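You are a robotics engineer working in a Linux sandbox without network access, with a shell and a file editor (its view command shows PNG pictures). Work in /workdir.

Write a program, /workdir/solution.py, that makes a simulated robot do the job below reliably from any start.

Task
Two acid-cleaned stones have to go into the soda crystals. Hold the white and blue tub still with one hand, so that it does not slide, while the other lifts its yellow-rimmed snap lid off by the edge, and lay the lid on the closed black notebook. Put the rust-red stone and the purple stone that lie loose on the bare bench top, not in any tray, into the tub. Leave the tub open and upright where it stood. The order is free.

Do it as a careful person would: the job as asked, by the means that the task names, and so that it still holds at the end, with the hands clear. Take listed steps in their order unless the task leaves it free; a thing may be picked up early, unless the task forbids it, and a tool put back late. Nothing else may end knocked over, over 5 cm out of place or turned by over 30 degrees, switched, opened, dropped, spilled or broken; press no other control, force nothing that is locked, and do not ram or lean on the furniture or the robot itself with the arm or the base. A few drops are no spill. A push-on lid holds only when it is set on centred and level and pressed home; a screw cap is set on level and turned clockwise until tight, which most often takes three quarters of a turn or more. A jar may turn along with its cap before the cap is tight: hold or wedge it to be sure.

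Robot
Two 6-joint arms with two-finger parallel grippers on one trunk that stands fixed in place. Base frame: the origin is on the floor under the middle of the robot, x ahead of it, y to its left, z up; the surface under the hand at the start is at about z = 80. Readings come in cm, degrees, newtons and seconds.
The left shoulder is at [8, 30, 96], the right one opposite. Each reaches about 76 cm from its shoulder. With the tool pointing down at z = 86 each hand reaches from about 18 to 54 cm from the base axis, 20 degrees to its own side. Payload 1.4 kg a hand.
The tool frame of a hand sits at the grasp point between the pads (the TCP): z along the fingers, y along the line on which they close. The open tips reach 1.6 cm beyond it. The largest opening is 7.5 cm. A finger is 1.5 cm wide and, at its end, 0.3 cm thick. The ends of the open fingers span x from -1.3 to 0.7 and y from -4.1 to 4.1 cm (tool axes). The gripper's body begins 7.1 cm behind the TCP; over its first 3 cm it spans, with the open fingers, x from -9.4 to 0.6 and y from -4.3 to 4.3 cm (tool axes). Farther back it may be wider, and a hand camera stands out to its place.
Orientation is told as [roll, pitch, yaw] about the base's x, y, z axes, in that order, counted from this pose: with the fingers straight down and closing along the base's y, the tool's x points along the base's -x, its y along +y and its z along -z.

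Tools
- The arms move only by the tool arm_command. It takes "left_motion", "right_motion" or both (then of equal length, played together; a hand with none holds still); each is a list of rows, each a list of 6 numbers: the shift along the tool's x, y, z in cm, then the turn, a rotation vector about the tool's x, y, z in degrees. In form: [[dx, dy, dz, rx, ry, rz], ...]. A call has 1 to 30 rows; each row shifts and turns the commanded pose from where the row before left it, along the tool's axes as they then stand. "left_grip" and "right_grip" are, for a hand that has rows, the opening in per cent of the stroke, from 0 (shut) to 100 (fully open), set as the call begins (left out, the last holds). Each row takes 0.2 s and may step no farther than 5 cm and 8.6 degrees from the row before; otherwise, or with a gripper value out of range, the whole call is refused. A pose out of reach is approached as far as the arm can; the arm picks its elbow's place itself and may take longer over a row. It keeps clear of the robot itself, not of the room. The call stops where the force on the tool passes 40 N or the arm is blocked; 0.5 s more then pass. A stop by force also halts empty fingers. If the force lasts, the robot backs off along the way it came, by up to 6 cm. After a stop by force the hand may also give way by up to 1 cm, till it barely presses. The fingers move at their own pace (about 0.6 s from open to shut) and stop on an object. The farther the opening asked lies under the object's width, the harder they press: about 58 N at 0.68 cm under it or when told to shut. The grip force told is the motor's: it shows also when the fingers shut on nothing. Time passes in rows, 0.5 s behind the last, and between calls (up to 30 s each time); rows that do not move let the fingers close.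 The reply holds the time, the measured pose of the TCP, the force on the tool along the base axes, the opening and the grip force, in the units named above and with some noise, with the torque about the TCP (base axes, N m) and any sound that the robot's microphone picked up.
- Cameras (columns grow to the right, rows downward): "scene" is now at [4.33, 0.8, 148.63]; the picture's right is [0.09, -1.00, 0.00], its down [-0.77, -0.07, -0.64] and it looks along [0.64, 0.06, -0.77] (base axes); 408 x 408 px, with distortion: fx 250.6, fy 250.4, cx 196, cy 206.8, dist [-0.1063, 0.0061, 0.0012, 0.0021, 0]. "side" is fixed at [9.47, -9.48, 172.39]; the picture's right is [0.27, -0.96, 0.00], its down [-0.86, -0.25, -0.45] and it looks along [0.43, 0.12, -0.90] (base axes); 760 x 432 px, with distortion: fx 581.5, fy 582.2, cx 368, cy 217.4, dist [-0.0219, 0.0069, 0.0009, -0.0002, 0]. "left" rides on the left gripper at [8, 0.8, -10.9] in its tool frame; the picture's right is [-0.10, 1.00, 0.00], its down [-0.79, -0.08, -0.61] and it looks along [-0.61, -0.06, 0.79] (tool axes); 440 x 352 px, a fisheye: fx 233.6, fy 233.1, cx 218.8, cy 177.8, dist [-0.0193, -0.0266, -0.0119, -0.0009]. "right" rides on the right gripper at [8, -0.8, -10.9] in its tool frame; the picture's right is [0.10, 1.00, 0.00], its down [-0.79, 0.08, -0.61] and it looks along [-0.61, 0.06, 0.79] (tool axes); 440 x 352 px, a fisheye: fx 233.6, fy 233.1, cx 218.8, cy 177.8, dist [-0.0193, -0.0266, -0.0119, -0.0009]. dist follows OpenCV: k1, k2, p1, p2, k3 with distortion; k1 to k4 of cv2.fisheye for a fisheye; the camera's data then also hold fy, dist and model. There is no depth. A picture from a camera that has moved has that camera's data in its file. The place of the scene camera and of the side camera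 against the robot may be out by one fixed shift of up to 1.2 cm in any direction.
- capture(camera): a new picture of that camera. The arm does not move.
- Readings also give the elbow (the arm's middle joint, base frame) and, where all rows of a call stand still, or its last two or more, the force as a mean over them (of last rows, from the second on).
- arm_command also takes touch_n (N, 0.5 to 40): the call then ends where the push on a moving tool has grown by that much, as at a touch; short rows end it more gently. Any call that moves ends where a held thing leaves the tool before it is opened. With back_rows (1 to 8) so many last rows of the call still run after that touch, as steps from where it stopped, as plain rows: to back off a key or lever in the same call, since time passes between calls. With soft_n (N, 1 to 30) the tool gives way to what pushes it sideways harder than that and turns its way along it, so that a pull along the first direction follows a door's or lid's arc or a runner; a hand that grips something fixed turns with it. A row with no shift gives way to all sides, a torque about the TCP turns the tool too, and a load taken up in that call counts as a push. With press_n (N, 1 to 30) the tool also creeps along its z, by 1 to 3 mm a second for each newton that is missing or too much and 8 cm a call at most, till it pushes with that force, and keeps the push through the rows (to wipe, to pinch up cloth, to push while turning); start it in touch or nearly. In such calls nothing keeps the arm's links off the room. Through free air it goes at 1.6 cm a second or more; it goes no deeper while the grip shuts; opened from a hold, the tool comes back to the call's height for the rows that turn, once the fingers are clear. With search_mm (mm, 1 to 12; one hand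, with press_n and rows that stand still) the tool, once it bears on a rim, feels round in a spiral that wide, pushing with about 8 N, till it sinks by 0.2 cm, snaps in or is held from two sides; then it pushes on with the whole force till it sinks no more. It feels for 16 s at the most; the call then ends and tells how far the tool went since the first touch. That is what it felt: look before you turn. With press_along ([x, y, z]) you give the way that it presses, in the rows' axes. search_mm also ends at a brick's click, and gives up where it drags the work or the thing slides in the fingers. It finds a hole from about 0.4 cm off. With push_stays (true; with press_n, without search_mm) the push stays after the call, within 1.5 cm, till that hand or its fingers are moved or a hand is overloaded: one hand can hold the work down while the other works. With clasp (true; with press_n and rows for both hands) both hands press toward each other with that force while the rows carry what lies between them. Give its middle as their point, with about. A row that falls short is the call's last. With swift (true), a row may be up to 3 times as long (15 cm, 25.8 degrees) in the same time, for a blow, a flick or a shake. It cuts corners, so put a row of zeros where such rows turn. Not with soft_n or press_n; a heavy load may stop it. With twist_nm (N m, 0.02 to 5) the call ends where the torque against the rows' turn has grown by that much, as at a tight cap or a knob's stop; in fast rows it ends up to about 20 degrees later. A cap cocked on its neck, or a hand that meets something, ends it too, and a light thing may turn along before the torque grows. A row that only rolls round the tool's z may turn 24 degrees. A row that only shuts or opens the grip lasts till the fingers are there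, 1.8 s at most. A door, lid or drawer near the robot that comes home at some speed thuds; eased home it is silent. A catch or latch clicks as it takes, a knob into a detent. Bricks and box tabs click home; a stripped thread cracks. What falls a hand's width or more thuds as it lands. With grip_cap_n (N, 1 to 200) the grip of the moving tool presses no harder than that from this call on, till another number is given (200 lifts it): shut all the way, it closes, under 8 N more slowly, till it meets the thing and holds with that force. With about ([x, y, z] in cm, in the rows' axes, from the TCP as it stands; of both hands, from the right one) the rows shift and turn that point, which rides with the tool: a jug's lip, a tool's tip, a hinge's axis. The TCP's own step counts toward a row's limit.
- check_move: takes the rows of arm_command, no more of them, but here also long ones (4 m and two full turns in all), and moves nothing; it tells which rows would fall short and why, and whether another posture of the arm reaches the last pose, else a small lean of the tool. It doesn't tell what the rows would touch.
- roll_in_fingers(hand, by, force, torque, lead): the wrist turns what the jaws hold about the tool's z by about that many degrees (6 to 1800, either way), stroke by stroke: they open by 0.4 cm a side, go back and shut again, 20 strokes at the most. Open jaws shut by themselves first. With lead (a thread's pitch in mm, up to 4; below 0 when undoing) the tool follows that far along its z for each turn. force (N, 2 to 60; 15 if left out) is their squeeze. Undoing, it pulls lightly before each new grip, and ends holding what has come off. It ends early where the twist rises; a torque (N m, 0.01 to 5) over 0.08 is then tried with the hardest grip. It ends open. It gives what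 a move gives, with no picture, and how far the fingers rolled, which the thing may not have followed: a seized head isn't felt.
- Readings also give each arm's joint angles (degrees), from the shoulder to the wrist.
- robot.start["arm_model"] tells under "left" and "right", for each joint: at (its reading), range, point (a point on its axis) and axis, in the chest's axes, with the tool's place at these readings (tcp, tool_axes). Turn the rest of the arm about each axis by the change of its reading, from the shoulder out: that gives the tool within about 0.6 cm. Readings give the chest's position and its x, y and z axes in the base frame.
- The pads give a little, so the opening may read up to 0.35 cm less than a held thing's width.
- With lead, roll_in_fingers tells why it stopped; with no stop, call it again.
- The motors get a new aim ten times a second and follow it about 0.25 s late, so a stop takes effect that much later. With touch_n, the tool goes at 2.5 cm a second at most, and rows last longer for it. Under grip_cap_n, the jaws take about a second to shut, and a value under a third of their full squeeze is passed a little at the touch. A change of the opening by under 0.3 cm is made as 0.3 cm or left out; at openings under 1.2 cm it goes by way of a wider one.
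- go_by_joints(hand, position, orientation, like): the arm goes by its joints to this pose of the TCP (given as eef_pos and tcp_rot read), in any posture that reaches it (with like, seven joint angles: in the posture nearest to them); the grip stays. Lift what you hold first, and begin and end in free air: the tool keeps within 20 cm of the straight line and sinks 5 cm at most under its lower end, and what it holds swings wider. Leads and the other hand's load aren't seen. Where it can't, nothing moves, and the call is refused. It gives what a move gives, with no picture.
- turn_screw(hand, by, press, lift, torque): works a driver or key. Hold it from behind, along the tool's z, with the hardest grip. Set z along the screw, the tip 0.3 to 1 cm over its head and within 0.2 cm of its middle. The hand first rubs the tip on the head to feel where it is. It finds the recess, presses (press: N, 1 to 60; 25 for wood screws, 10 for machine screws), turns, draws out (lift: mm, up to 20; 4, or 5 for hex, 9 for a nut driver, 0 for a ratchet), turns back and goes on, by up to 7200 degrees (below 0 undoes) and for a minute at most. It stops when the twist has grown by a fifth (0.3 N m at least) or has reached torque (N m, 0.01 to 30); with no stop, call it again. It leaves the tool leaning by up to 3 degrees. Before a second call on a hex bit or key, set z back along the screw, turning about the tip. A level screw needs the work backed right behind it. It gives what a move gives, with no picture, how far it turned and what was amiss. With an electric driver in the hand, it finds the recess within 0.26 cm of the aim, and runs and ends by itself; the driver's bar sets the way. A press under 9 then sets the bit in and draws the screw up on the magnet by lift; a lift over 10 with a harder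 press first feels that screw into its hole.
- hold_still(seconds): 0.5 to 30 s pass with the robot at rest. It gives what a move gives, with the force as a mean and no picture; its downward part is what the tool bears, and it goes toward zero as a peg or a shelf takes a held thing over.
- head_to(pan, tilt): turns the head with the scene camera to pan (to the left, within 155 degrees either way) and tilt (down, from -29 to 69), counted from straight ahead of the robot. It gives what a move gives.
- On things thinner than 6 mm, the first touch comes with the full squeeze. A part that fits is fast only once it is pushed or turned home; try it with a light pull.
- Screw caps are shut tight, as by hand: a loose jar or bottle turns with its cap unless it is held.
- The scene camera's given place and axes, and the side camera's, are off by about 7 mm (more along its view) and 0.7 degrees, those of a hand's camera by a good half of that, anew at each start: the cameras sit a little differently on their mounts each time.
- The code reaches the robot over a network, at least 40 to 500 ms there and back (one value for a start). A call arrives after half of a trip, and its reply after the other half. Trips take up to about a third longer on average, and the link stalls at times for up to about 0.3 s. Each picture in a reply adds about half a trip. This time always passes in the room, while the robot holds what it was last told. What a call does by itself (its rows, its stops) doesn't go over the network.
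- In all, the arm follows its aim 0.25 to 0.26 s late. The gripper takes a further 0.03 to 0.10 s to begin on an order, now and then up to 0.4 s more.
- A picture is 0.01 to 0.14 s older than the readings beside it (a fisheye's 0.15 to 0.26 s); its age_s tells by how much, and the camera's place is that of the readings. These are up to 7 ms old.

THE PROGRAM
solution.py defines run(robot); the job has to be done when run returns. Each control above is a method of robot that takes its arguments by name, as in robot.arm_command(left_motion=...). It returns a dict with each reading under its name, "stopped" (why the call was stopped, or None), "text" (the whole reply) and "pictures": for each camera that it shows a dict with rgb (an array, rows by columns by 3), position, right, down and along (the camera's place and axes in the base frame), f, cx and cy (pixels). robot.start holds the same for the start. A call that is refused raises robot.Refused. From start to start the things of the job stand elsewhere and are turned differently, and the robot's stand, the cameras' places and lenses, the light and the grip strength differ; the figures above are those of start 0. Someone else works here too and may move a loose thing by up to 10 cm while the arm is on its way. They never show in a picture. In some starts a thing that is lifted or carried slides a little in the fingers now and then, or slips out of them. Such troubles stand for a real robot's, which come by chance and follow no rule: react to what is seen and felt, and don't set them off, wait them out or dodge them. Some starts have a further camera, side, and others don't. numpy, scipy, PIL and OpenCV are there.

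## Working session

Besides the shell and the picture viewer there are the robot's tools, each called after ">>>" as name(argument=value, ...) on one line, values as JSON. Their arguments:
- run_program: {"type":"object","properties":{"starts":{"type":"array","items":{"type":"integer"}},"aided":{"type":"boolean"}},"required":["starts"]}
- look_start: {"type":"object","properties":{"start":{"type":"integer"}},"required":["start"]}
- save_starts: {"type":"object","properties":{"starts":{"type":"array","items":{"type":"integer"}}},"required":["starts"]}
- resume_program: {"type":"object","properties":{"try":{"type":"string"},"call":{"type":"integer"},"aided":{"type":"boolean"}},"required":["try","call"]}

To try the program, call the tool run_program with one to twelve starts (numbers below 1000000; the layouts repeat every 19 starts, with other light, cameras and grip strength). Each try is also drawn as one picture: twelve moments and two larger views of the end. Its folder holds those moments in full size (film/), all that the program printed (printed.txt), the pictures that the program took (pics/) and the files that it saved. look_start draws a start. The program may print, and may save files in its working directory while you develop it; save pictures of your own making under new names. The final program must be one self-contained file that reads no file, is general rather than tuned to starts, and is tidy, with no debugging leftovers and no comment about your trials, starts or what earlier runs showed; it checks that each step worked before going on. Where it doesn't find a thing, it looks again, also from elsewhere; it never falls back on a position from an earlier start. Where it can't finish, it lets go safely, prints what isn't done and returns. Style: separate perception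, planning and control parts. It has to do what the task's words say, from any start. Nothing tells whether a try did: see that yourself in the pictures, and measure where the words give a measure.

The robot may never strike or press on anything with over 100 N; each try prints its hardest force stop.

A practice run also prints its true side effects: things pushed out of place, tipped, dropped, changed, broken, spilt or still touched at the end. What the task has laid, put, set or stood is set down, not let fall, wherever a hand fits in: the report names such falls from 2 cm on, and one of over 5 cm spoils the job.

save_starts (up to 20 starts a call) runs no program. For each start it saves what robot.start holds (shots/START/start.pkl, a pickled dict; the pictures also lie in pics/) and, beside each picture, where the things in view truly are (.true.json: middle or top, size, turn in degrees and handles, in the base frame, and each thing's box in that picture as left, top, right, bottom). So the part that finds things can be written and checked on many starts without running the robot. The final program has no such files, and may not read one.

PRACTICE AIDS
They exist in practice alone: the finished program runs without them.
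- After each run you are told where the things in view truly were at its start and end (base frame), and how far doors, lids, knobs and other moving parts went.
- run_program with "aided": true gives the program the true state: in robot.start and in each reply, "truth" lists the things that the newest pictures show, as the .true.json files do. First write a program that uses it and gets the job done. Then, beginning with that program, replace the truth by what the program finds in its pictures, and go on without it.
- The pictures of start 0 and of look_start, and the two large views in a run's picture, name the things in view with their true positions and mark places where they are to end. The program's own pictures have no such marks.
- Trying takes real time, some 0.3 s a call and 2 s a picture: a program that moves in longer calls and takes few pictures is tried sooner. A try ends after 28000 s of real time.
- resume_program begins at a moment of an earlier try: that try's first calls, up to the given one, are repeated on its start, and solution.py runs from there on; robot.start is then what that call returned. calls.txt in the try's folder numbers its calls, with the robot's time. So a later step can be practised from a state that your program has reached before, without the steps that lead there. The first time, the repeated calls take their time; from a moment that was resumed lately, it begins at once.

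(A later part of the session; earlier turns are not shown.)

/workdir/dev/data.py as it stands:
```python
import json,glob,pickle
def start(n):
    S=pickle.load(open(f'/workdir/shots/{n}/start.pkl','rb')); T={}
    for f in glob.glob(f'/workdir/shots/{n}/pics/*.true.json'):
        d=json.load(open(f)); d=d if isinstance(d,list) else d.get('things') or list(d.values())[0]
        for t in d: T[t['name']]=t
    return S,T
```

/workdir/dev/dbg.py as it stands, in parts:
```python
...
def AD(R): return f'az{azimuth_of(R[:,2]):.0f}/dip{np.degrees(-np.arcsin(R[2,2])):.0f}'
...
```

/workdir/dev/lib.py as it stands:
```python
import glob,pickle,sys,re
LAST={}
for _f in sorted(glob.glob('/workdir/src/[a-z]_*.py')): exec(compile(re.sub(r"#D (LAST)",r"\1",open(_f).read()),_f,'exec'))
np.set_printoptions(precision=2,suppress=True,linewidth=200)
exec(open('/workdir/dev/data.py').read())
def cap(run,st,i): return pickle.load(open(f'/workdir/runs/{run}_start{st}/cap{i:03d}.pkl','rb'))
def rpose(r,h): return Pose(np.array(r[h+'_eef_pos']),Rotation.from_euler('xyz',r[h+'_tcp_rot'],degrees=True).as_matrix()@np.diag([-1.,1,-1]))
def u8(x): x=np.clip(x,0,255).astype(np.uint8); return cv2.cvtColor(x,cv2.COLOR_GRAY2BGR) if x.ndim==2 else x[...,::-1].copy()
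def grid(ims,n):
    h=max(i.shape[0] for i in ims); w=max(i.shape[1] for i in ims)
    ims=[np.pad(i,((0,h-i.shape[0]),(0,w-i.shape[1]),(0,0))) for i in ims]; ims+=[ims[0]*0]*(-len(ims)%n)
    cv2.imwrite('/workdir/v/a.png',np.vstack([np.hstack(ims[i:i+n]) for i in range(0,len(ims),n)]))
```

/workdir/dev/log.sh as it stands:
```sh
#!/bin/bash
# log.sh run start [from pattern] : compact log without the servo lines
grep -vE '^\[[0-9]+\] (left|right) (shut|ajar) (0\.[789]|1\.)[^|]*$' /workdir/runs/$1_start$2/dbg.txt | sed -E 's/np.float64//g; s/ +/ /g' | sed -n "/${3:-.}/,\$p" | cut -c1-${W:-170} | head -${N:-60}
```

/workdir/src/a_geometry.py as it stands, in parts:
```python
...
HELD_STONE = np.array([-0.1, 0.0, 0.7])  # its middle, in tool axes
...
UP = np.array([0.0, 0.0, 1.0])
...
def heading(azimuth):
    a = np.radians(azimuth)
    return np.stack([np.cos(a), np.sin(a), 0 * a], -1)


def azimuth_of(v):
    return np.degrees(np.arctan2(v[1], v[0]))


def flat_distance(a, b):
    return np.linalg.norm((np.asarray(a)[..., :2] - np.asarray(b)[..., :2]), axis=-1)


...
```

```bash
cd /workdir && cat src/g_plan.py
```

```text
def hand_points(opening):
    """Points on the gripper and its camera, in tool axes."""
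    points = []
    for side in (-1, 1):
        for z in (1.6, 0.8, 0.0, -1.0, -2.0, -3.0, -3.6, -4.2, -4.8, -5.5):
            for x, thick in zip(np.linspace(0.7, z - 2.4, 4), np.linspace(np.interp(z, (-5.3, -1.2, 1.6), (2.2, 0.6, 0.3)), 0.4, 4)):
                points.append((x, side * (opening / 2 + thick), z))
    points += [(x, y, z) for x in (-9.4, -6, -3, 0.6) for y in (-4.5, 0, 4.5) for z in (-6.5, -10, -14)]
    points += [(x, y, z) for x in (3.5, 6.5, 9.6) for y in (-2, 2) for z in (-9.3, -12.5)]
    return np.array(points)


def clearance(pose, opening, cylinders):
    """The least distance between the hand and upright cylinders (x, y, radius, height)."""
    cylinders = cylinders[flat_distance(cylinders, pose.p) < 25]
    points = (pose.p + hand_points(opening) @ pose.R.T)[:, None]
    beside = flat_distance(points, cylinders) - cylinders[:, 2]
    above = points[..., 2] - BENCH - cylinders[:, 3]
    inside = np.minimum(np.maximum(beside, above), 0)
    return (np.hypot(np.maximum(beside, 0), np.maximum(above, 0)) + inside).min(initial=99.0)


def cylinder(place, radius, height):
    return np.array([[place[0], place[1], radius, height]])


def stone_cylinder(stone):
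    return cylinder(stone.place, STONE_R + 0.2, STONE_HEIGHT)


def shifted(cylinders, by):
    return cylinders + np.r_[by[:2], 0, 0]


# Poses at the tub are given in its own frame: the origin under its middle, z along its axis.
# Phi is the azimuth of a place on its wall.

def brace_pose(azimuth, dip, gap=0.0):
    """The open fingers as a V round the wall, just clear of the lid's skirt."""
    height = LID_BOTTOM - 0.1 - 0.6 * np.tan(np.radians(45 + dip))
    distance = np.sqrt(wall_radius(height) ** 2 - (FULL_OPENING / 2) ** 2) + 0.34 + gap
    R = aim(azimuth, dip)
    return Pose(UP * height - heading(azimuth) * distance - R @ [-0.9, 0, 1.6], R)


def brace_lookout(brace):
    return Pose(UP * 17 - heading(brace.azimuth) * 15, aim(brace.azimuth, brace.dip + 16))


def thumb_tip(pose, opening):
    """The corner of the lower fingertip that bears on the wall."""
    return pose.p + pose.R @ [0.7, -np.sign(pose.R[2, 1]) * (opening / 2 + 0.3), 1.6]


def thumb_pose(phi, slant, dip, gap=0.0, height=8.8):
    """The shut fingers, one above the other, with a corner at the wall under the skirt.

    They are rolled so that the upper one, as they open, rises just clear of the wall into the skirt."""
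    rolled = [aim(phi - 180 + slant, dip, roll) for roll in np.arange(-120, -60, 0.5)]
    R = min(rolled, key=lambda R: abs(np.sign(R[2, 1]) * R[:, 1] @ heading(phi) - np.sin(np.radians(7.0))))
    return Pose(heading(phi) * (wall_radius(height) + gap) + UP * height - thumb_tip(Pose(np.zeros(3), R), 0.0), R)


def thumb_seated(thumb, pose, opening):
    """Whether the fingertip, at pose in the tub's frame, bears on the wall at the place meant."""
    tip = thumb_tip(pose, opening)
    return abs(azimuth_of(tip) - thumb.phi) < 9 and 7.9 < tip[2] < 9.6


def thumb_lookout(thumb):
    azimuth = thumb.phi - 180 + thumb.slant
    return Pose(UP * 17 - heading(azimuth - 10) * 14, aim(azimuth, 24, -90))


def pinch_pose(phi, dip, radius, height):
    """The fingers, one above the other, with the middle between their tips at radius and height."""
    R = aim(phi - 175, dip, -90)
    return Pose(heading(phi) * radius + UP * height - 1.6 * R[:, 2], R)


Brace = namedtuple("Brace", "azimuth dip")
Thumb = namedtuple("Thumb", "phi slant dip")
Pinch = namedtuple("Pinch", "phi dip")
OpeningPlan = namedtuple("OpeningPlan", "brace thumb pinch")


def plan_opening(left, right, left_foot, right_foot, obstacles, tried=()):
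    """From where the right hand braces the tub, and where the left one pries and then pinches the lid.

    The two hands are to push as nearly in line as they can, and unlike the plans tried.
    Each arm has its own reading of the tub's foot; the obstacles are given from the foot."""
    def fits(arm, foot, opening, poses):
        return (min(clearance(moved(pose, BENCH * UP), opening, obstacles) for pose in poses[:2]) > 0.5
                and arm.reaches([moved(pose, foot) for pose in poses]))

    @cache
    def pries(thumb):
        pose = thumb_pose(*thumb)
        return (fits(left, left_foot, 2.0, [pose, thumb_pose(*thumb, 3.0), thumb_lookout(thumb)])
                and left.can_press(moved(pose, left_foot), -CLAMP_FORCES[-1] * heading(thumb.phi), np.zeros(3)))

    @cache
    def pinches(pinch):
        return fits(left, left_foot, 2.6, [pinch_pose(*pinch, *place) for place in ((5.5, 11), (9, 11), (9, 16))])

    @cache
    def braces(brace):
        pose, push = brace_pose(*brace), heading(brace.azimuth)
        return (fits(right, right_foot, FULL_OPENING, [pose, brace_pose(*brace, 4.0), brace_lookout(brace)])
                and right.can_press(moved(pose, right_foot), CLAMP_FORCES[-1] * push, 5.7 * push))

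    def cost(pair):
        brace, thumb = pair
        again = sum(abs(plan.thumb.phi - thumb.phi) < 6 for plan in tried)
        return (thumb.phi - brace.azimuth + abs(thumb.phi - 92) / 8 + (thumb.slant - 30) / 4
                + (thumb.dip - 8) / 4 + (24 - brace.dip) / 4 + 4 * again)

    thumbs = [Thumb(*values) for values in product(range(68, 101, 4), (30, 38, 45, 55), (8, 12, 16, 20))]
    pairs = [(Brace(thumb.phi - slack, dip), thumb) for thumb in thumbs for slack in range(0, 29, 4) for dip in (24, 20, 16)]
    for brace, thumb in sorted(pairs, key=cost):
        if braces(brace) and pries(thumb):
            options = (Pinch(thumb.phi + more, dip) for dip in (8, 12, 16, 20) for more in (16, 8, 24, 0, 32, 40))
            pinch = next(filter(pinches, options), None)
            if pinch:
                return OpeningPlan(brace, thumb, pinch)
    raise Trouble("the tub stands where the two hands can't take it between them")


def lay_pose(azimuth, height):
    """In the notebook's levelled frame: the TCP at height over the cover, the lid sloping down from it over the middle."""
    return Pose(UP * (NOTEBOOK_TOP + height) - LID_AHEAD * np.cos(np.radians(30)) * heading(azimuth), aim(azimuth, 30, -90))


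def plan_lay(left, notebook, clutter):
    """The azimuth from which the left hand lays the lid down with most room."""
    def merit(azimuth):
        return min(clearance(moved(lay_pose(azimuth, 2), notebook.p), 2.4, clutter), 3) - abs(azimuth + 45) / 60

    for azimuth in sorted(range(-75, 16, 15), key=merit, reverse=True):
        if left.reaches([moved(lay_pose(azimuth, height), notebook.p) for height in (2, 8, 18)]):
            return azimuth
    raise Trouble("the notebook lies out of the left hand's reach")


def grasp_pose(stone, R):
    """The open fingers round a stone with this middle, their tips just above the bench."""
    tcp = stone - R @ HELD_STONE
    tcp[2] = stone[2] - STONE_HEIGHT / 2 + 0.1 - (R @ [0.7, 0, 1.6])[2]
    return Pose(tcp, R)


def lookout(place, R, height, back):
    """Above a place and short of it by back, or by as much as keeps it well inside the hand camera's picture.

    The higher the hand, the flatter it has to be held."""
    azimuth, dip = azimuth_of(R[:, 2]), np.degrees(np.arcsin(-R[2, 2]))
    dip = min(dip, 55) if height > 10 else dip
    eye = aim(0, dip) @ HAND_CAMERA
    back = max(back, (height + eye[2]) / np.tan(np.radians(dip - 9)) + eye[0])
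    return Pose(place + UP * height - heading(azimuth) * back, aim(azimuth, dip))


def stone_lookouts(stone, R):
    return [lookout(stone, R, 15, 6), lookout(stone, R, 7, 3)]


Grasp = namedtuple("Grasp", "merit R opening")


def plan_grasp(arm, stone, obstacles, tried=()):
    """How to take a stone with most room for the hand, unlike the tool axes tried; None if it is out of reach."""
    options = []
    for dip, offset, opening in product((68, 60, 52, 46, 41, 37), range(-70, 71, 10), (FULL_OPENING, 6.5)):
        R = aim(arm.bearing(stone) + offset, dip)
        grasp = grasp_pose(stone, R)
        path = [grasp, moved(grasp, 3 * UP), stone_lookouts(stone, R)[1]]
        room = min(clearance(pose, opening, obstacles) for pose in path)
        cost = (68 - dip) / 16 + max(44 - dip, 0) / 5 + abs(offset) / 70 + (FULL_OPENING - opening)
        cost += 2 * sum(np.linalg.norm(turn_vector(R.T @ other)) < 0.4 for other in tried)
        options.append(Grasp(2 * min(room, 2.5) + 5 * min(room - 0.5, 0) - cost, R, opening))
    for option in sorted(options, key=lambda option: -option.merit):
        beyond = grasp_pose(stone + 1.3 * unit(stone - arm.points[0]) - 1.5 * UP, option.R)
        if arm.reaches([beyond, moved(beyond, 5 * UP)] + stone_lookouts(stone, option.R)):
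            return option
    return None


Release = namedtuple("Release", "height pose")


def tub_lookout(R):
    return lookout(7 * UP, R, 10.5, 8)


def plan_release(arm, foot, opening, lowest):
    """Where in the tub to let go of a stone: as low as the wall allows. None if the arm can't get inside."""
    azimuth = arm.bearing(foot)
    spots = np.array([heading(azimuth) * ahead + UP * height
                      for height in np.arange(lowest, TUB_HEIGHT - STONE_HEIGHT / 2, 0.1) for ahead in np.arange(-1, 1.7, 0.2)])
    options = []
    for dip in (72, 66, 61, 56, 52, 48, 44, 40, 35):
        R = aim(azimuth, dip)
        points = spots[:, None] + (hand_points(opening + RELEASE_GAP) - HELD_STONE) @ R.T
        radius, above = np.hypot(points[..., 0], points[..., 1]), np.maximum(points[..., 2] - TUB_HEIGHT, 0)
        inside = np.maximum(wall_radius(points[..., 2] - above) - 0.15 - radius, 0)
        room = np.hypot(above, np.where(radius < 8, inside, radius - 8)).min(1)
        if room.max() > 0.5:
            spot = spots[np.where(room > 0.5, spots[:, 2] - room, np.inf).argmin()]
            options.append(Release(spot[2], Pose(spot - R @ HELD_STONE, R)))
    for option in sorted(options, key=lambda option: option.height):
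        beyond = moved(option.pose, foot + heading(azimuth))
        if arm.reaches([beyond, over_rim(beyond, foot), moved(tub_lookout(beyond.R), foot)]):
            return option
    return None


def over_rim(pose, foot=np.zeros(3)):
    return Pose(np.r_[pose.p[:2], foot[2] + TUB_HEIGHT + 3.6], pose.R)


def search_lookouts(arms, foot):
    """Pairs of an arm and a pose from which its camera sees a part of the bench, first the part behind the tub."""
    for spot in [foot + 13 * heading(azimuth_of(foot))] + [np.array([x, y, BENCH]) for y in (-12, 12, 36, -36) for x in (44, 62)]:
        for arm in sorted(arms, key=lambda arm: flat_distance(spot, arm.kinematics.points[0])):
            pose = lookout(spot, aim(arm.kinematics.bearing(spot), 55), 20, 13)
            if arm.kinematics.reaches([pose]):
                yield arm, spot, pose
                break


def plan_handover(giver, taker, near, obstacles):
    """A free place on the bench at which one arm can leave a stone for the other, and the giver's axes there."""
    places = [np.array([x, y, near[2]]) for x in range(44, 62, 3) for y in range(-21, 25, 3)]
    for free in (12, 8):
        for place in sorted(places, key=lambda place: flat_distance(place, near) + flat_distance(place, taker.points[0]) * 1.5):
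            if (flat_distance(obstacles, place) - obstacles[:, 2]).min() > free:
                plans = [plan_grasp(arm, place, obstacles) for arm in (giver, taker)]
                if all(plans) and min(plan.merit for plan in plans) > 3:
                    return place, plans[0].R
    raise Trouble("there is no free place that both hands reach")
```

```bash
cd /workdir && cat src/c_bench.py; cat src/b_view.py; cat dev/dbg.py
```

```text
def hull_mask(view, points, grow=0):
    """The pixels that the convex body spanned by points covers."""
    mask = np.zeros(view.rgb.shape[:2], np.uint8)
    pixels = view.project(points)
    pixels = pixels[pixels[:, 0] != -99.0]
    if len(pixels) >= 3:
        hull = cv2.convexHull(np.round(pixels).astype(np.int32))
        cv2.fillConvexPoly(mask, hull, 1)
        cv2.polylines(mask, [hull], True, 1, 2 * grow + 1)
    return mask > 0


def circle(radius, height=0.0, count=36):
    return radius * heading(np.linspace(0, 360, count, endpoint=False)) + UP * height


def finger_mask(view, tool, opening, load=None):
    """The pixels of a hand's camera that its own gripper covers, and the load spanned by points in tool axes."""
    parts = [[(x, y, z) for x in (-9.4, 0.8) for y in (-5.5, 0, 5.5) for z in (-6.3, -8)]]
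    for side in (-1, 1):
        outline = [(0.7, 0.35, 1.6), (-0.9, 0.35, 1.6), (0.7, 2.5, -5.0), (-6.3, 0.5, -4.0), (-9.0, 0.5, -6.3), (0.7, 2.5, -6.5)]
        parts.append([(x, side * (opening / 2 + y), z) for x, thick, z in outline for y in (0, thick)])
    if load is not None:
        parts.append(load)
    return np.any([hull_mask(view, tool.p + np.array(part) @ tool.R.T, 3) for part in parts], axis=0)


def tub_mask(view, foot, grow=0.0):
    return hull_mask(view, foot + np.vstack([circle(TUB_FOOT_R + grow), circle(LID_R + grow, LID_TOP)]), 1)


def camera_error(view, tool, opening):
    """How far a hand's camera sits from where it is said to, in tool axes, from its two fingertips."""
    tips = tool.p + np.array([(0.5, side * (opening / 2 + 0.15), 1.6) for side in (-1, 1)]) @ tool.R.T
    zoom, reach, found = 4, 30, []
    offsets = np.arange(-reach, reach, 1 / zoom)
    window = np.stack(np.meshgrid(offsets, offsets), -1)
    for expected in view.project(tips):
        grey = cv2.GaussianBlur(sample(view.rgb, expected + window).mean(-1), (0, 0), 0.5 * zoom)
        dark, light = np.percentile(grey, 2), np.median(grey[:reach])
        labels, _ = ndimage.label(grey < (dark + light) / 2)
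        bottom = labels[-1][labels[-1] > 0]
        if light - dark < 40 or not len(bottom):
            return None
        rows, columns = np.nonzero(labels == np.bincount(bottom).argmax())
        if rows.min() == 0:
            return None
        found.append(expected + [offsets[columns[rows < rows.min() + 2 * zoom]].mean(), offsets[rows.min()]])
    fit = least_squares(lambda error: (view.project(tips - tool.R @ error) - found).ravel(), np.zeros(3), diff_step=1e-3)
    return fit.x if np.linalg.norm(fit.x) < 3.0 and abs(fit.fun).max() < 1.5 else None


class TopView:
    """A picture laid onto a level plane; the grid's rows run along y and so along the wood's grain.

    Stretch takes the grid's own lengths, in which all its shapes are measured, to those on the plane."""

    def __init__(self, view, height, middle, reach, cell, hidden=None, stretch=np.eye(2)):
        grid = np.stack(np.meshgrid(*(np.arange(-r, r, cell) for r in reach), indexing="ij"), -1)
        self.cell, self.eye, self.shrink = cell, view.p, np.linalg.inv(stretch)
        self.points = np.dstack([grid @ stretch.T + middle[:2], np.full(grid.shape[:2], height)])
        pixels = view.project(self.points)
        self.valid = view.sees(pixels)
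        if hidden is not None:
            self.valid &= sample(hidden.astype(np.float32), pixels) < 0.1
        self.rgb = sample(cv2.GaussianBlur(view.rgb, (0, 0), 0.6), pixels)
        logs = np.log(cv2.GaussianBlur(self.rgb, (0, 0), 1.3) + 4)
        self.light, self.green, self.blue = logs.mean(-1), logs[..., 1] - logs[..., 0], logs[..., 2] - logs[..., 1]
        reddish = self.valid & (self.green < -0.25)
        yellowness = self.green - self.blue
        self.wood_light, wood_yellowness = np.median([self.light[reddish], yellowness[reddish]], 1) if reddish.any() else (4, 0)
        pale = self.light > self.wood_light + 0.85
        self.foreign = self.valid & (pale | (self.green > -0.12) | (yellowness > wood_yellowness + 0.24))
        self.wood = self.valid & ~self.foreign

    def distance(self, place):
        return np.linalg.norm((self.points - place)[..., :2] @ self.shrink.T, axis=-1)

    def mean_within(self, values, outer, inner=-1.0):
        """At each cell, the mean of values over a disc or a ring round it."""
        steps = np.arange(-int(outer / self.cell), int(outer / self.cell) + 1) * self.cell
        distance = np.hypot(*np.meshgrid(steps, steps))
        kernel = ((distance <= outer) & (distance > inner)).astype(np.float32)
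        return cv2.filter2D(values.astype(np.float32), -1, kernel / kernel.sum(), borderType=cv2.BORDER_CONSTANT)

    def peak(self, score):
        index = np.unravel_index(score.argmax(), score.shape)
        return self.points[index], score[index]

    def change_along_grain(self, usable):
        """How sharply the colour changes along the rows, against what is usual; grain and sheen hardly do."""
        blur = 0.25 / self.cell
        slope = ndimage.gaussian_filter(np.log(self.rgb + 4), (blur, blur, 0), order=(0, 1, 0))
        size = np.linalg.norm(slope, axis=-1)
        scatter = np.cov(slope[usable & (size <= np.percentile(size[usable], 85))].T) + 1e-9 * np.eye(3)
        change = np.sqrt(ndimage.gaussian_filter(np.einsum("ijk,kl,ijl->ij", slope, np.linalg.inv(scatter), slope), 1.2 * blur))
        return change / (np.median(change[usable]) + 1e-9)


def work_area(view, height, hidden=None):
    return TopView(view, height, (55, 10), (28, 50), 0.25, hidden)


def find_lid(view, height):
    """The middle of the lid, lying level with its top at height; None if it isn't seen."""
    top = work_area(view, height)
    yellow = (top.blue < -0.45) & (top.green > -0.35) & (top.light > top.wood_light + 0.3)
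    pale = (top.light > top.wood_light + 0.6) & (abs(top.blue) < 0.25)
    middle, score = top.peak(top.mean_within(yellow, 5.8, 5.1) * top.mean_within(pale, 3.5))
    return middle if score > 0.35 else None


def find_notebook(view, hidden, lid):
    """The frame of the black notebook, roughly, which the loose lid may partly cover; None if it isn't seen."""
    top = work_area(view, BENCH + NOTEBOOK_TOP, hidden)
    black = top.valid & (top.green > -0.2) & (abs(top.blue) < 0.17) & (top.light < top.wood_light + 0.75)
    if lid is not None:
        black = np.where(flat_distance(top.points, lid) < LID_R + 0.8, 0.8, black)
    best, reach = (None, 0.6), int(16 / top.cell)
    offsets = np.stack(np.meshgrid(*[np.arange(-reach, reach + 1) * top.cell] * 2, indexing="ij"), -1)
    for yaw in range(0, 180, 6):
        beyond = (abs(offsets @ heading(np.array([yaw, yaw + 90]))[:, :2].T) - NOTEBOOK_HALF).max(-1)
        cover, margin = beyond < 0, (beyond > 0) & (beyond < 2)
        kernel = (cover / cover.sum() - margin / margin.sum()).astype(np.float32)
        place, score = top.peak(cv2.filter2D(black.astype(np.float32), -1, kernel, borderType=cv2.BORDER_CONSTANT))
        best = max(best, (upright(place, yaw), score), key=lambda item: item[1])
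    return best[0]


Sighting = namedtuple("Sighting", "kind place score")
DIM = "dim thing"


def stone_kind(top, place):
    """Which of the two stones lies at place; DIM if the thing is too dark to tell, None if it is neither.

    Hues are taken against the wood's round it, which neither shade nor sheen changes."""
    distance = top.distance(place)
    core, ring = top.valid & (distance < 1.8), top.wood & (distance > 3) & (distance < 6)
    if not ring.any():
        return None
    rgb = cv2.GaussianBlur(top.rgb, (0, 0), 0.3 / top.cell)
    wood, grey = np.median(rgb[ring], 0), rgb.mean(-1) + 4
    red = unit(wood - wood.mean())
    yellow, saturation = rgb @ unit(np.cross([1, 1, 1], red)) / grey, rgb @ red / grey
    low, middle, high = np.percentile(yellow[core], (15, 50, 85))
    saturation = np.median(saturation[core]) / np.median(saturation[ring])
    brightness = np.percentile(grey[core], 95) / wood.mean()
    #D LAST.setdefault('kinds',[]).append((place,np.array([low,middle,high,np.percentile(yellow[ring], 90),saturation,brightness])))
    if not 1.15 < brightness < 2.7:
        return DIM if brightness < 2 else None
    if low < (-0.055 if saturation > 0.12 else -0.1) and high > -0.17 and saturation < 0.62:
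        return "purple stone"
    if middle > 0.012 and high > max(0.025, np.percentile(yellow[ring], 90)) and 0.55 < saturation < 1.6:
        return "rust-red stone"
    return None


def stony_cells(top):
    """How surely each cell lies between two sharp ends a stone's width apart, clear of larger or paler things."""
    labels, _ = ndimage.label(top.mean_within(top.foreign, 0.5) > 0.85)
    large = np.bincount(labels.ravel())[labels] * top.cell ** 2 > 22
    other = (labels > 0) & (large | (top.light > top.wood_light + 1.0))
    usable = (top.mean_within(~top.valid, 1.0) < 0.01) & (top.mean_within(other, 1.6) < 0.01)
    if usable.sum() < 200:
        return np.zeros(usable.shape)
    ends = np.clip(top.change_along_grain(usable) - 2.1, 0, 1) * usable
    between = ndimage.grey_closing(ends, (1, int(3.4 / top.cell) | 1)) * usable
    return ndimage.grey_erosion(between, (1, int(0.8 / top.cell) | 1))


def find_stones(top):
    """Things of a stone's size that lie on the bare bench, the clearest first."""
    stony = stony_cells(top)
    bare = top.mean_within(top.wood, 5.5, 3.0) / np.maximum(top.mean_within(top.valid, 5.5, 3.0), 0.3)
    score = (top.mean_within(stony, 1.5) - 1.5 * top.mean_within(stony, 4.4, 3.4)) * np.clip((bare - 0.45) / 0.25, 0, 1)
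    #D LAST.update(top=top,stony=stony,usable=top.valid,score=score.copy())
    patches, _ = ndimage.label(ndimage.binary_opening(stony > 0.5, iterations=int(0.5 / top.cell)))
    sightings = []
    for _ in range(8):
        place, value = top.peak(score)
        if value < 0.55:
            break
        score[top.distance(place) < 3.8] = 0
        votes = np.bincount(patches[top.distance(place) < 1.5], minlength=2)
        patch = stony * (patches == 1 + votes[1:].argmax())
        if patch[top.distance(place) < 3.2].sum() * top.cell ** 2 < 6:
            continue
        for _ in range(3):
            weight = patch * (top.distance(place) < 3.3)
            place = np.tensordot(weight, top.points, 2) / weight.sum()
        place = place + 0.35 * unit((place - top.eye) * [1, 1, 0])  # the patch takes in the shadow at the stone's foot
        sightings.append(Sighting(stone_kind(top, place), place, value))
    return sightings


def stones_round(view, hidden, place, reach):
    """The stones within reach of place, sought on a grid in which a stone at place looks round."""
    middle = np.r_[place[:2], BENCH + STONE_HEIGHT / 2]
    lean = (middle - view.p)[:2] / (view.p - middle)[2] * STONE_HEIGHT / 2 / STONE_R
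    stretch = np.linalg.cholesky(np.eye(2) + np.outer(lean, lean))
    stones = find_stones(TopView(view, middle[2], middle, (reach + 7, reach + 10), 0.15, hidden, stretch))
    return [stone for stone in stones if flat_distance(stone.place, place) < reach]


def find_clutter(top):
    """Upright cylinders (x, y, radius, height) round all that stands on the bench; what is large is taken as tall."""
    front = top.points[np.argmax(top.wood.sum(1) > 0.5 * top.valid.sum(1)), 0, 0]
    solid = ndimage.binary_opening(top.mean_within(top.foreign & (top.points[..., 0] > front + 1.5), 0.8) > 0.5, iterations=2)
    labels, _ = ndimage.label(solid)
    height = np.where(np.bincount(labels.ravel())[labels] * top.cell ** 2 > 120, 8.5, 3.0)
    cylinders = np.dstack([top.points[..., :2], np.full(solid.shape, 0.5), height])
    return cylinders[::4, ::4][solid[::4, ::4]]

# ======================================================================================
# Perception
# ======================================================================================

class View:
    """A picture with the place and lens of its camera."""

    def __init__(self, picture, shift=0.0):
        self.rgb = np.asarray(picture["rgb"]).astype(np.float32)
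        self.p = np.array(picture["position"], float) + shift
        self.R = Rotation.from_matrix(np.c_[picture["right"], picture["down"], picture["along"]]).as_matrix()
        self.focal = np.array([picture["f"], picture.get("fy", picture["f"])])
        self.centre = np.array([picture["cx"], picture["cy"]])
        self.dist = np.r_[picture.get("dist", []), np.zeros(5)]
        self.fisheye = picture.get("model") == "fisheye"

    def project(self, points):
        """Pixels of base-frame points; what lies outside the lens's field lands outside the picture."""
        local, k = (np.asarray(points, float) - self.p) @ self.R, self.dist
        x, y, z = local[..., 0], local[..., 1], local[..., 2]
        radius = np.hypot(x, y) + 1e-9
        angle = np.arctan2(radius, z)
        if self.fisheye:
            a2 = angle ** 2
            gain = angle * (1 + a2 * (k[0] + a2 * (k[1] + a2 * (k[2] + a2 * k[3])))) / radius
            u, v = x * gain, y * gain
        else:
            x, y = x / np.maximum(z, 1e-3), y / np.maximum(z, 1e-3)
            r2 = np.minimum(x * x + y * y, 4.0)
            gain = 1 + r2 * (k[0] + r2 * (k[1] + r2 * k[4]))
            u = x * gain + 2 * k[2] * x * y + k[3] * (r2 + 2 * x * x)
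            v = y * gain + k[2] * (r2 + 2 * y * y) + 2 * k[3] * x * y
        pixels = np.stack([u, v], -1) * self.focal + self.centre
        return np.where((angle < 1.0)[..., None], pixels, -99.0)

    def sees(self, pixels, border=3):
        size = np.array(self.rgb.shape[1::-1])
        return ((pixels > border) & (pixels < size - 1 - border)).all(-1)


def sample(image, pixels):
    """Values of image at an array of (column, row) pairs; zero outside."""
    pixels = np.asarray(pixels, np.float32)
    flat = pixels.reshape(-1, 2)
    flat = np.vstack([flat, np.zeros((-len(flat) % 512, 2), np.float32)]).reshape(-1, 512, 2)
    values = cv2.remap(image, flat[..., 0], flat[..., 1], cv2.INTER_LINEAR, borderMode=cv2.BORDER_CONSTANT)
    return values.reshape((-1,) + image.shape[2:])[:pixels.size // 2].reshape(pixels.shape[:-1] + image.shape[2:])


# ---- development only
import pickle as _pk
np.set_printoptions(precision=2,suppress=True,linewidth=200)
_LOG=[]; TRUTH={}
_call=Link.call
def _logged(self,control,**a):
    r=_call(self,control,**a)
    for t in r.get('truth') or []: TRUTH[t['name']]=t
    if control=='capture':
        _LOG.append(dict(cam=a['camera'],pic=r['pictures'][a['camera']],r={k:v for k,v in self.readings.items() if k!='pictures'},truth=r.get('truth')))
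        _pk.dump(_LOG[-1],open(f'cap{len(_LOG)-1:03d}.pkl','wb'))
    if r.get('stopped'): D('  STOP',r['stopped'][:90])
    for l in r['text'].splitlines():
        if 'short by' in l: D('  SHORT',l[:5],l[l.find('(')+1:][:90])
        elif l.startswith('heard') and 'pop' not in l: D('  ',l[:100])
    return r
Link.call=_logged
_out=open('dbg.txt','w'); _old={}
def D(*a):
    t=''
    for k,n in (('T','soda crystals tub'),('L','lid'),('J','field-found jasper'),('F','field-found fluorite'),('N','notebook')):
        if n in TRUTH:
            v=(TRUTH[n]['centre'],TRUTH[n].get('tilt'))
            if _old.get(k)!=v: t+=f' {k}{v[0]}/{v[1]}'.replace(', ',' '); _old[k]=v
    print(f'[{len(_LOG)-1}]',*[f'{x:.2f}' if isinstance(x,float) else ' '.join(str(x).split()) for x in a],'|'+t if t else '',file=_out,flush=True)
LAST={}
def AD(R): return f'az{azimuth_of(R[:,2]):.0f}/dip{np.degrees(-np.arcsin(R[2,2])):.0f}'
def THUMB(job,tub):
    P=within(tub,job.left.pose); t=thumb_tip(P,job.left.opening); up=np.sign(P.R[2,1])*P.R[:,1]; r=job.link.readings
    D(f'  thumb w{job.left.opening} phi{azimuth_of(t):.0f} gap{np.hypot(*t[:2])-wall_radius(t[2]):.2f} h{t[2]:.2f} lean{np.degrees(np.arcsin(up@heading(azimuth_of(t)))):.1f}',np.round(r['left_ft_force']),np.round(r['right_ft_force']))
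def HELD(arm,tub,kind):
    n='field-found '+('fluorite' if kind.startswith('purple') else 'jasper')
    if n in TRUTH:
        P=within(tub,arm.pose); T=np.array(TRUTH['soda crystals tub']['centre'])-UP*5.35
        D('HELD',(np.array(TRUTH[n]['centre'])-T-P.p)@P.R)
```

```bash
cd /workdir && cat dev/picks.sh; cat dev/multi.py; dev/picks.sh 047 1 13 4 | cut -c1-190
```

```text
#!/bin/bash
# picks.sh run start... : compact log of the picks
r=$1; shift
for s in "$@"; do echo "== $s"; grep -E "pick |regrasp|touch|held|HELD|TROUBLE|STOP|SHORT|handover|at stone|heard" /workdir/runs/${r}_start$s/dbg.txt | grep -v pried | sed -E 's/ +/ /g; s/\[ /[/g; s/ stone//g; s/TROUBLE the/!!/; s/ hand has//; s/\. / /g; s/\.\]/]/g' | sed -E 's/^\[[0-9]+\] (regrasp|touch|at|!!|STOP|SHORT|HELD)/\1/; s/stopped in row ([0-9]+).*held thing left[^|]*/row\1 LEFT TOOL /; s/\| T\[[^]]*\]\/0/|/; s/\| *$//' | awk '/pick /{printf "\n"} {printf "%s; ",$0}' | cut -c1-${W:-420}; echo; done | grep -v '^$'
# multi.py cols scale run:start:i ...
exec(open('/workdir/dev/lib.py').read())
cols,sc=int(sys.argv[1]),float(sys.argv[2]); ims=[]
for a in sys.argv[3:]:
    run,st,i,*crop=a.split(':'); C=cap(run,st,int(i)); im=u8(np.asarray(C['pic']['rgb']))
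    if crop: c=list(map(int,crop[0].split(','))); im=im[c[1]:c[3],c[0]:c[2]]; im=cv2.resize(im,None,fx=440/im.shape[1],fy=440/im.shape[1],interpolation=cv2.INTER_CUBIC)
    im=cv2.resize(im,None,fx=sc,fy=sc,interpolation=cv2.INTER_CUBIC if sc>1 else cv2.INTER_AREA); cv2.putText(im,f"s{st} {i} {C['cam']}",(4,14),0,.5,(0,255,0),1); ims.append(im)
grid(ims,cols)
== 1
[35] pick rust-red left az-32/dip60 7.50 4.50 direct ; regrasp az-33/dip60 7.50 4.50 ; touch 80.47 [0.84 0.5 0.41 0.29 0.01 0.03] [6 -3 9] ; at [0.08 -0.05 0.07] ; [39] held 3.26 3.26 | J[53
[54] pick purple right az14/dip52 7.50 4.00 relay ; [54] handover [44 9 81.4] az46/dip68 ; regrasp az14/dip52 7.50 4.00 ; touch 79.90 [0.5 0.65 0.68 0.45 0.41 0.02 0.03] [-0 1 8] ; at [0.14 
[59] pick purple left az-79/dip68 7.50 4.29 direct ; regrasp az-86/dip68 7.50 4.14 ; touch 80.21 [0.59 0.69 0.53 0.37 0.03 0.03] [-0 1 10] | J[64.2 11.3 82.9]/4; at [0.12 -0.18 -0.06] | J[64
[64] pick purple left az-79/dip68 7.50 2.29 direct ; regrasp az-86/dip68 7.50 2.14 ; touch 80.22 [0.6 0.64 0.57 0.47 0.04 -0 ] [0 0 9] | J[64.2 11.3 82.8]/4; at [0.12 0.06 0.01] ; [68] held 
[69] pick purple left az-59/dip68 7.50 1.90 direct ; regrasp az-61/dip68 7.50 2.14 ; touch 80.24 [0.51 0.67 0.64 0.42 0.03 0.02] [1 -0 9] ; at [-0.09 0.02 0.04] ; [73] held 4.22 4.22 | F[44.
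== 13
[35] pick purple left az-27/dip37 7.50 -2.56 direct ; regrasp az-37/dip41 7.50 0.17 ; touch 79.45 [0.73 0.65 0.59 0.79 0.42 0.23 0.01] [-2 -0 3] ; at [-0.05 -0.04 -0.07] ; [39] held 0.00 0.0
[40] pick purple right az25/dip37 6.50 -4.64 direct ; regrasp az25/dip41 6.50 -3.51 ; touch 79.78 [0.66 0.55 0.39 0.63 0.42 0.02 0.06] [-2 0 6] ; at [0.13 -0.09 0.13] ; [44] held 3.38 3.38 |
[54] pick rust-red right az79/dip46 6.50 -1.48 direct ; regrasp az79/dip46 6.50 -1.47 ; touch 79.94 [0.72 0.38 0.49 0.6 0.69 0.1 0.02] [0 -2 6] | F[46.4 0.2 82.9]/8; at [0.02 0.07 -0.02] | F
[60] pick rust-red left az-78/dip46 7.50 -1.09 direct ; regrasp az-78/dip46 7.50 -1.28 ; touch 79.74 [0.61 0.32 0.53 0.51 0.66 0.02 0.03] [1 1 5] | F[46.0 0.1 82.8]/8; at [-0.1 -0.01 0.04] |
[66] pick rust-red left az-79/dip46 6.50 -3.18 direct ; regrasp az-79/dip46 7.50 -3.11 ; touch 79.75 [0.72 0.44 0.6 0.48 0.6 -0.01 0.06] [1 1 6] | F[45.8 0.1 82.7]/8; at [0.1 0.03 -0.05] | F
[73] pick rust-red right az55/dip68 7.50 2.16 direct ; regrasp az55/dip46 7.50 2.00 ; touch 79.85 [0.69 0.25 0.64 0.57 0.47 0.04 0.02] [-1 -2 6] | F[45.8 0.1 82.6]/9; at [0.03 0 0.15] ; [77]
== 4
[25] pick rust-red left az-46/dip68 7.50 5.00 direct ; regrasp az-45/dip68 7.50 5.00 ; touch 79.89 [0.29 0.71 0.69 0.57 0.28 -0 0.04] [4 -4 7] ; at [-0.05 -0.09 -0.02] ; [29] held 3.07 3.07 
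[42] pick purple right az12/dip52 7.50 2.48 relay ; [42] handover [44 0 81.4] az38/dip68 ; regrasp az12/dip52 7.50 2.46 ; touch 80.31 [0.38 0.61 0.75 0.35 0.13 0.03] [2 2 6] | J[55.6 16.1 83
[46] pick purple right az-8/dip41 7.50 1.05 relay ; [46] handover [44 0 81.4] az38/dip68 ; regrasp az-8/dip37 7.50 0.10 ; !! purple isn't where it was seen ; 
[49] pick purple right az-8/dip41 7.50 -0.97 relay ; [49] handover [44 0 81.4] az38/dip68 ; regrasp az-8/dip37 7.50 -1.93 ; !! purple isn't where it was seen ; 
[52] pick purple right az22/dip46 7.50 -2.35 relay ; [52] handover [44 0 81.4] az38/dip68 ; regrasp az22/dip46 7.50 -2.37 ; touch 80.41 [0.46 0.65 0.58 0.5 0.04 0.05] [2 1 7] | J[55.5 16.2 8
[57] pick purple right az32/dip41 6.50 -8.30 relay ; [57] handover [44 0 81.4] az38/dip68 ; regrasp az3/dip37 7.50 -9.24 ; touch 80.54 [0.76 0.38 0.63 0.28 -0.04] [-1 0 4] | J[55.5 16.2 82.9
```

```bash
cd /workdir && python3 dev/multi.py 4 0.8 047:1:60 047:1:61 047:1:62 047:1:63 047:13:36 047:13:37 047:13:38 047:13:39 047:13:55 047:13:56 047:13:57 047:13:58; W=200 N=60 dev/log.sh 047 1 | sed -n '/\[59\]/,/\[64\]/p' | head -20; sed -n '/^\[59\]/,/^\[64\]/p' runs/047_start1/dbg.txt | cut -c1-200
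```

```text
[59] scene 0.60 foot [62.4 12.62] nb [56. 39.25] lid [57.25 39.5 82.15] purp [44.62 8.47] 0.73 | F[44.4 7.7 81.4]/0
[59] pick purple stone left az-79/dip68 7.50 4.29 direct 
[60] left near [44.62 8.47 81.4 ] None [45.34 7.31] 0.77 dim [45.52 11.1 ] 0.75 
[60] regrasp az-86/dip68 7.50 4.14 
[61] left near [45.52 11.1 81.4 ] dim [45.12 10.83] 0.68 
[61] touch 80.21 [0.59 0.69 0.53 0.37 0.03 0.03] [-0. 1. 10.] | J[64.2 11.3 82.9]/4
[62] at stone [ 0.12 -0.18 -0.06] | J[64.2 11.3 82.9]/5
[63] held 0.00 0.00 | J[64.2 11.3 82.8]/5
[63] TROUBLE the left hand has lost the purple stone 
[64] scene 0.62 foot [62.41 12.62] nb [56. 39.] lid [57. 39.5 82.15] purp [44.63 8.46] 0.76 rust [44.41 12.9 ] 0.67 
```

View /workdir/v/a.png

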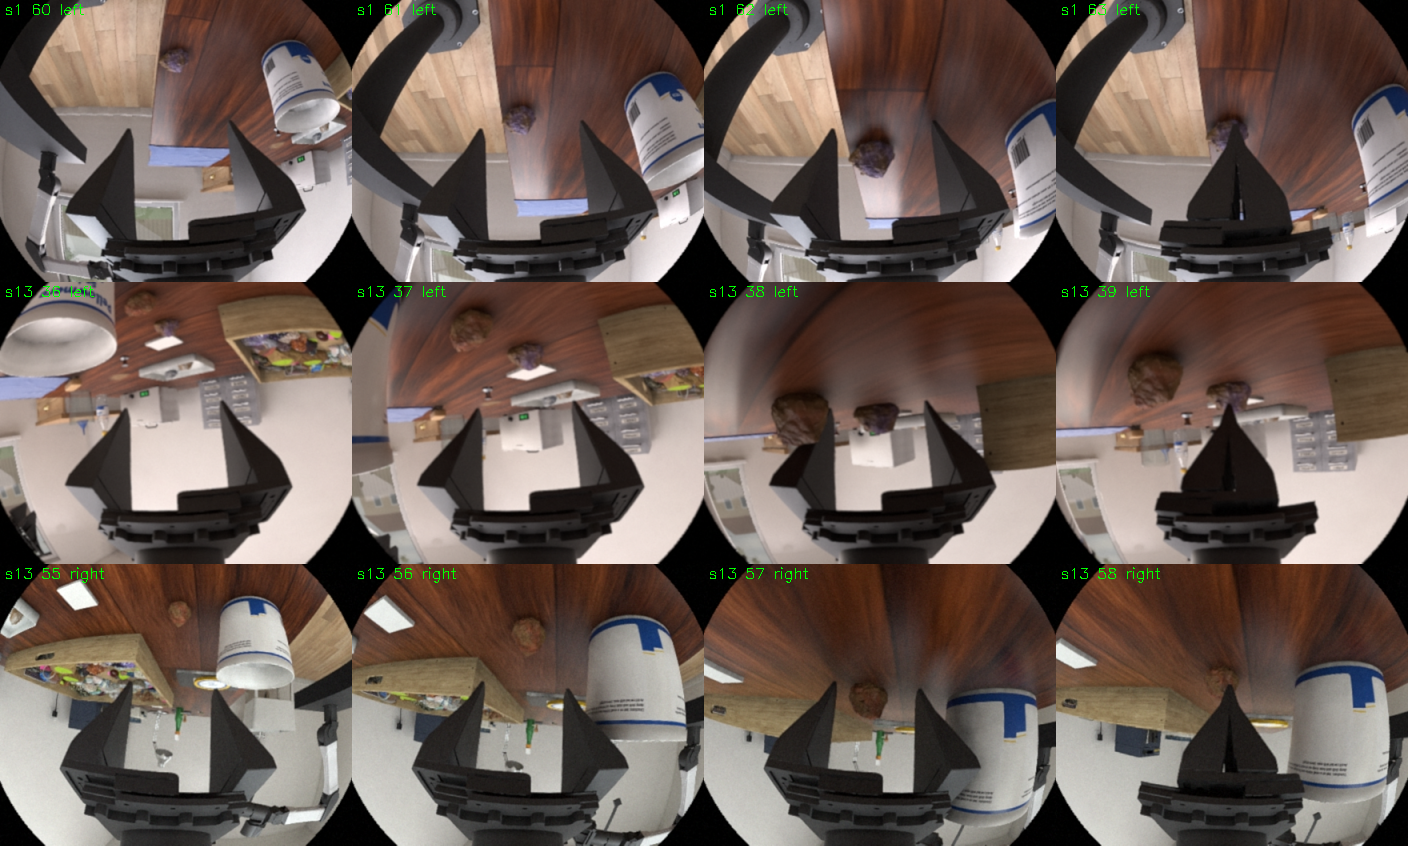

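```bash
cd /workdir && cat dev/lib.py; cat src/a_geometry.py | sed -n 1,60p; cat > dev/t40.py <<'E'
exec(open('/workdir/dev/lib.py').read())
import glob,re
for run in sys.argv[1:]:
  for d in sorted(glob.glob(f'/workdir/runs/{run}_start*')):
    st=d.split('start')[1]
    try: L=open(d+'/dbg.txt').read().splitlines()
    except: continue
    for n,l in enumerate(L):
        if 'at stone' in l:
            i=int(l[1:l.index(']')]); C=cap(run,st,i); side=C['cam']; r=C['r']
            R=Rotation.from_euler("xyz", r[f"{side}_tcp_rot"], degrees=True).as_matrix()@np.diag([-1.,1,-1]); p=np.array(r[f'{side}_eef_pos'])
            best=None
            for j in (i-1,i-2):
              for t in cap(run,st,j)['truth'] or []:
                if t['name'].startswith('field-found'):
                    c=np.array(t['centre']); 
                    if best is None or flat_distance(c,p)<flat_distance(best[0],p)-.2: best=(c,t['name'][12:16])
            if best is None: continue
            h=heading(azimuth_of(R[:,2])); lat=np.cross(UP,h); e=best[0]-(p+R@HELD_STONE)
            near=[x for x in L[max(0,n-5):n] if ' near ' in x]
            touch=[x for x in L[max(0,n-5):n] if 'touch' in x][-1].split()[2]
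            held=[x for x in L[n:n+4] if 'held' in x]; H=[x for x in L[n:n+12] if 'HELD' in x]
            print(run,st,i,side,best[1],AD(R),f'r{flat_distance(p,np.array([8,30 if side=="left" else -30,0])):.0f} ahead {e@h:+.2f} lat {e@lat:+.2f} touch {touch}',held[0].split('|')[0][5:35] if held else '',H[0].split('|')[0][5:] if H else '')
E
python3 dev/t40.py 047
```

```text
import glob,pickle,sys,re
LAST={}
for _f in sorted(glob.glob('/workdir/src/[a-z]_*.py')): exec(compile(re.sub(r"#D (LAST)",r"\1",open(_f).read()),_f,'exec'))
np.set_printoptions(precision=2,suppress=True,linewidth=200)
exec(open('/workdir/dev/data.py').read())
def cap(run,st,i): return pickle.load(open(f'/workdir/runs/{run}_start{st}/cap{i:03d}.pkl','rb'))
def rpose(r,h): return Pose(np.array(r[h+'_eef_pos']),Rotation.from_euler('xyz',r[h+'_tcp_rot'],degrees=True).as_matrix()@np.diag([-1.,1,-1]))
def u8(x): x=np.clip(x,0,255).astype(np.uint8); return cv2.cvtColor(x,cv2.COLOR_GRAY2BGR) if x.ndim==2 else x[...,::-1].copy()
def grid(ims,n):
    h=max(i.shape[0] for i in ims); w=max(i.shape[1] for i in ims)
    ims=[np.pad(i,((0,h-i.shape[0]),(0,w-i.shape[1]),(0,0))) for i in ims]; ims+=[ims[0]*0]*(-len(ims)%n)
    cv2.imwrite('/workdir/v/a.png',np.vstack([np.hstack(ims[i:i+n]) for i in range(0,len(ims),n)]))
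"""Open the soda tub with two hands, lay its lid on the notebook and put the two loose stones in.

Lengths are in cm, angles in degrees and forces in N unless a name says otherwise.
"""
from collections import namedtuple
from functools import cache
from itertools import product

import cv2
import numpy as np
from scipy import ndimage
from scipy.optimize import least_squares
from scipy.spatial.transform import Rotation

# ======================================================================================
# The things of the job, and geometry
# ======================================================================================

BENCH = 80.0
TUB_HEIGHT, TUB_FOOT_R, TUB_RIM_R = 10.7, 5.0, 5.53
STRIPE_HEIGHT = 9.5
LID_R, LID_BOTTOM, LID_TOP = 5.84, 10.23, 11.08
NOTEBOOK_HALF, NOTEBOOK_TOP = (10.5, 7.75), 1.3
STONE_HEIGHT, STONE_R = 2.8, 2.05
STONES = ("rust-red stone", "purple stone")
FULL_OPENING, RELEASE_GAP, HIGHEST_RELEASE = 7.5, 0.8, 7.3
HELD_STONE = np.array([-0.1, 0.0, 0.7])  # its middle, in tool axes
HAND_CAMERA = np.array([8.0, 0.0, -10.9])  # in tool axes
CLAMP_FORCES = (21, 25, 29, 32)
LID_AHEAD = 7.0  # from the TCP to the middle of the held lid
UP = np.array([0.0, 0.0, 1.0])

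Pose = namedtuple("Pose", "p R")


class Trouble(Exception):
    """A step did not work out."""


class Stuck(Exception):
    """Trying again would be of no use."""


def unit(v):
    return np.asarray(v, float) / np.linalg.norm(v)


def turn(vector):
    """Rotation matrix of a rotation vector in radians."""
    return cv2.Rodrigues(np.asarray(vector, float))[0]


def turn_vector(matrix):
    return Rotation.from_matrix(matrix).as_rotvec()


def heading(azimuth):
    a = np.radians(azimuth)
    return np.stack([np.cos(a), np.sin(a), 0 * a], -1)
Traceback (most recent call last):
  File "/workdir/dev/t40.py", line 23, in <module>
    print(run,st,i,side,best[1],AD(R),f'r{flat_distance(p,np.array([8,30 if side=="left" else -30,0])):.0f} ahead {e@h:+.2f} lat {e@lat:+.2f} touch {touch}',held[0].split('|')[0][5:35] if held else '',H[0].split('|')[0][5:] if H else '')
                                ^^
NameError: name 'AD' is not defined
```

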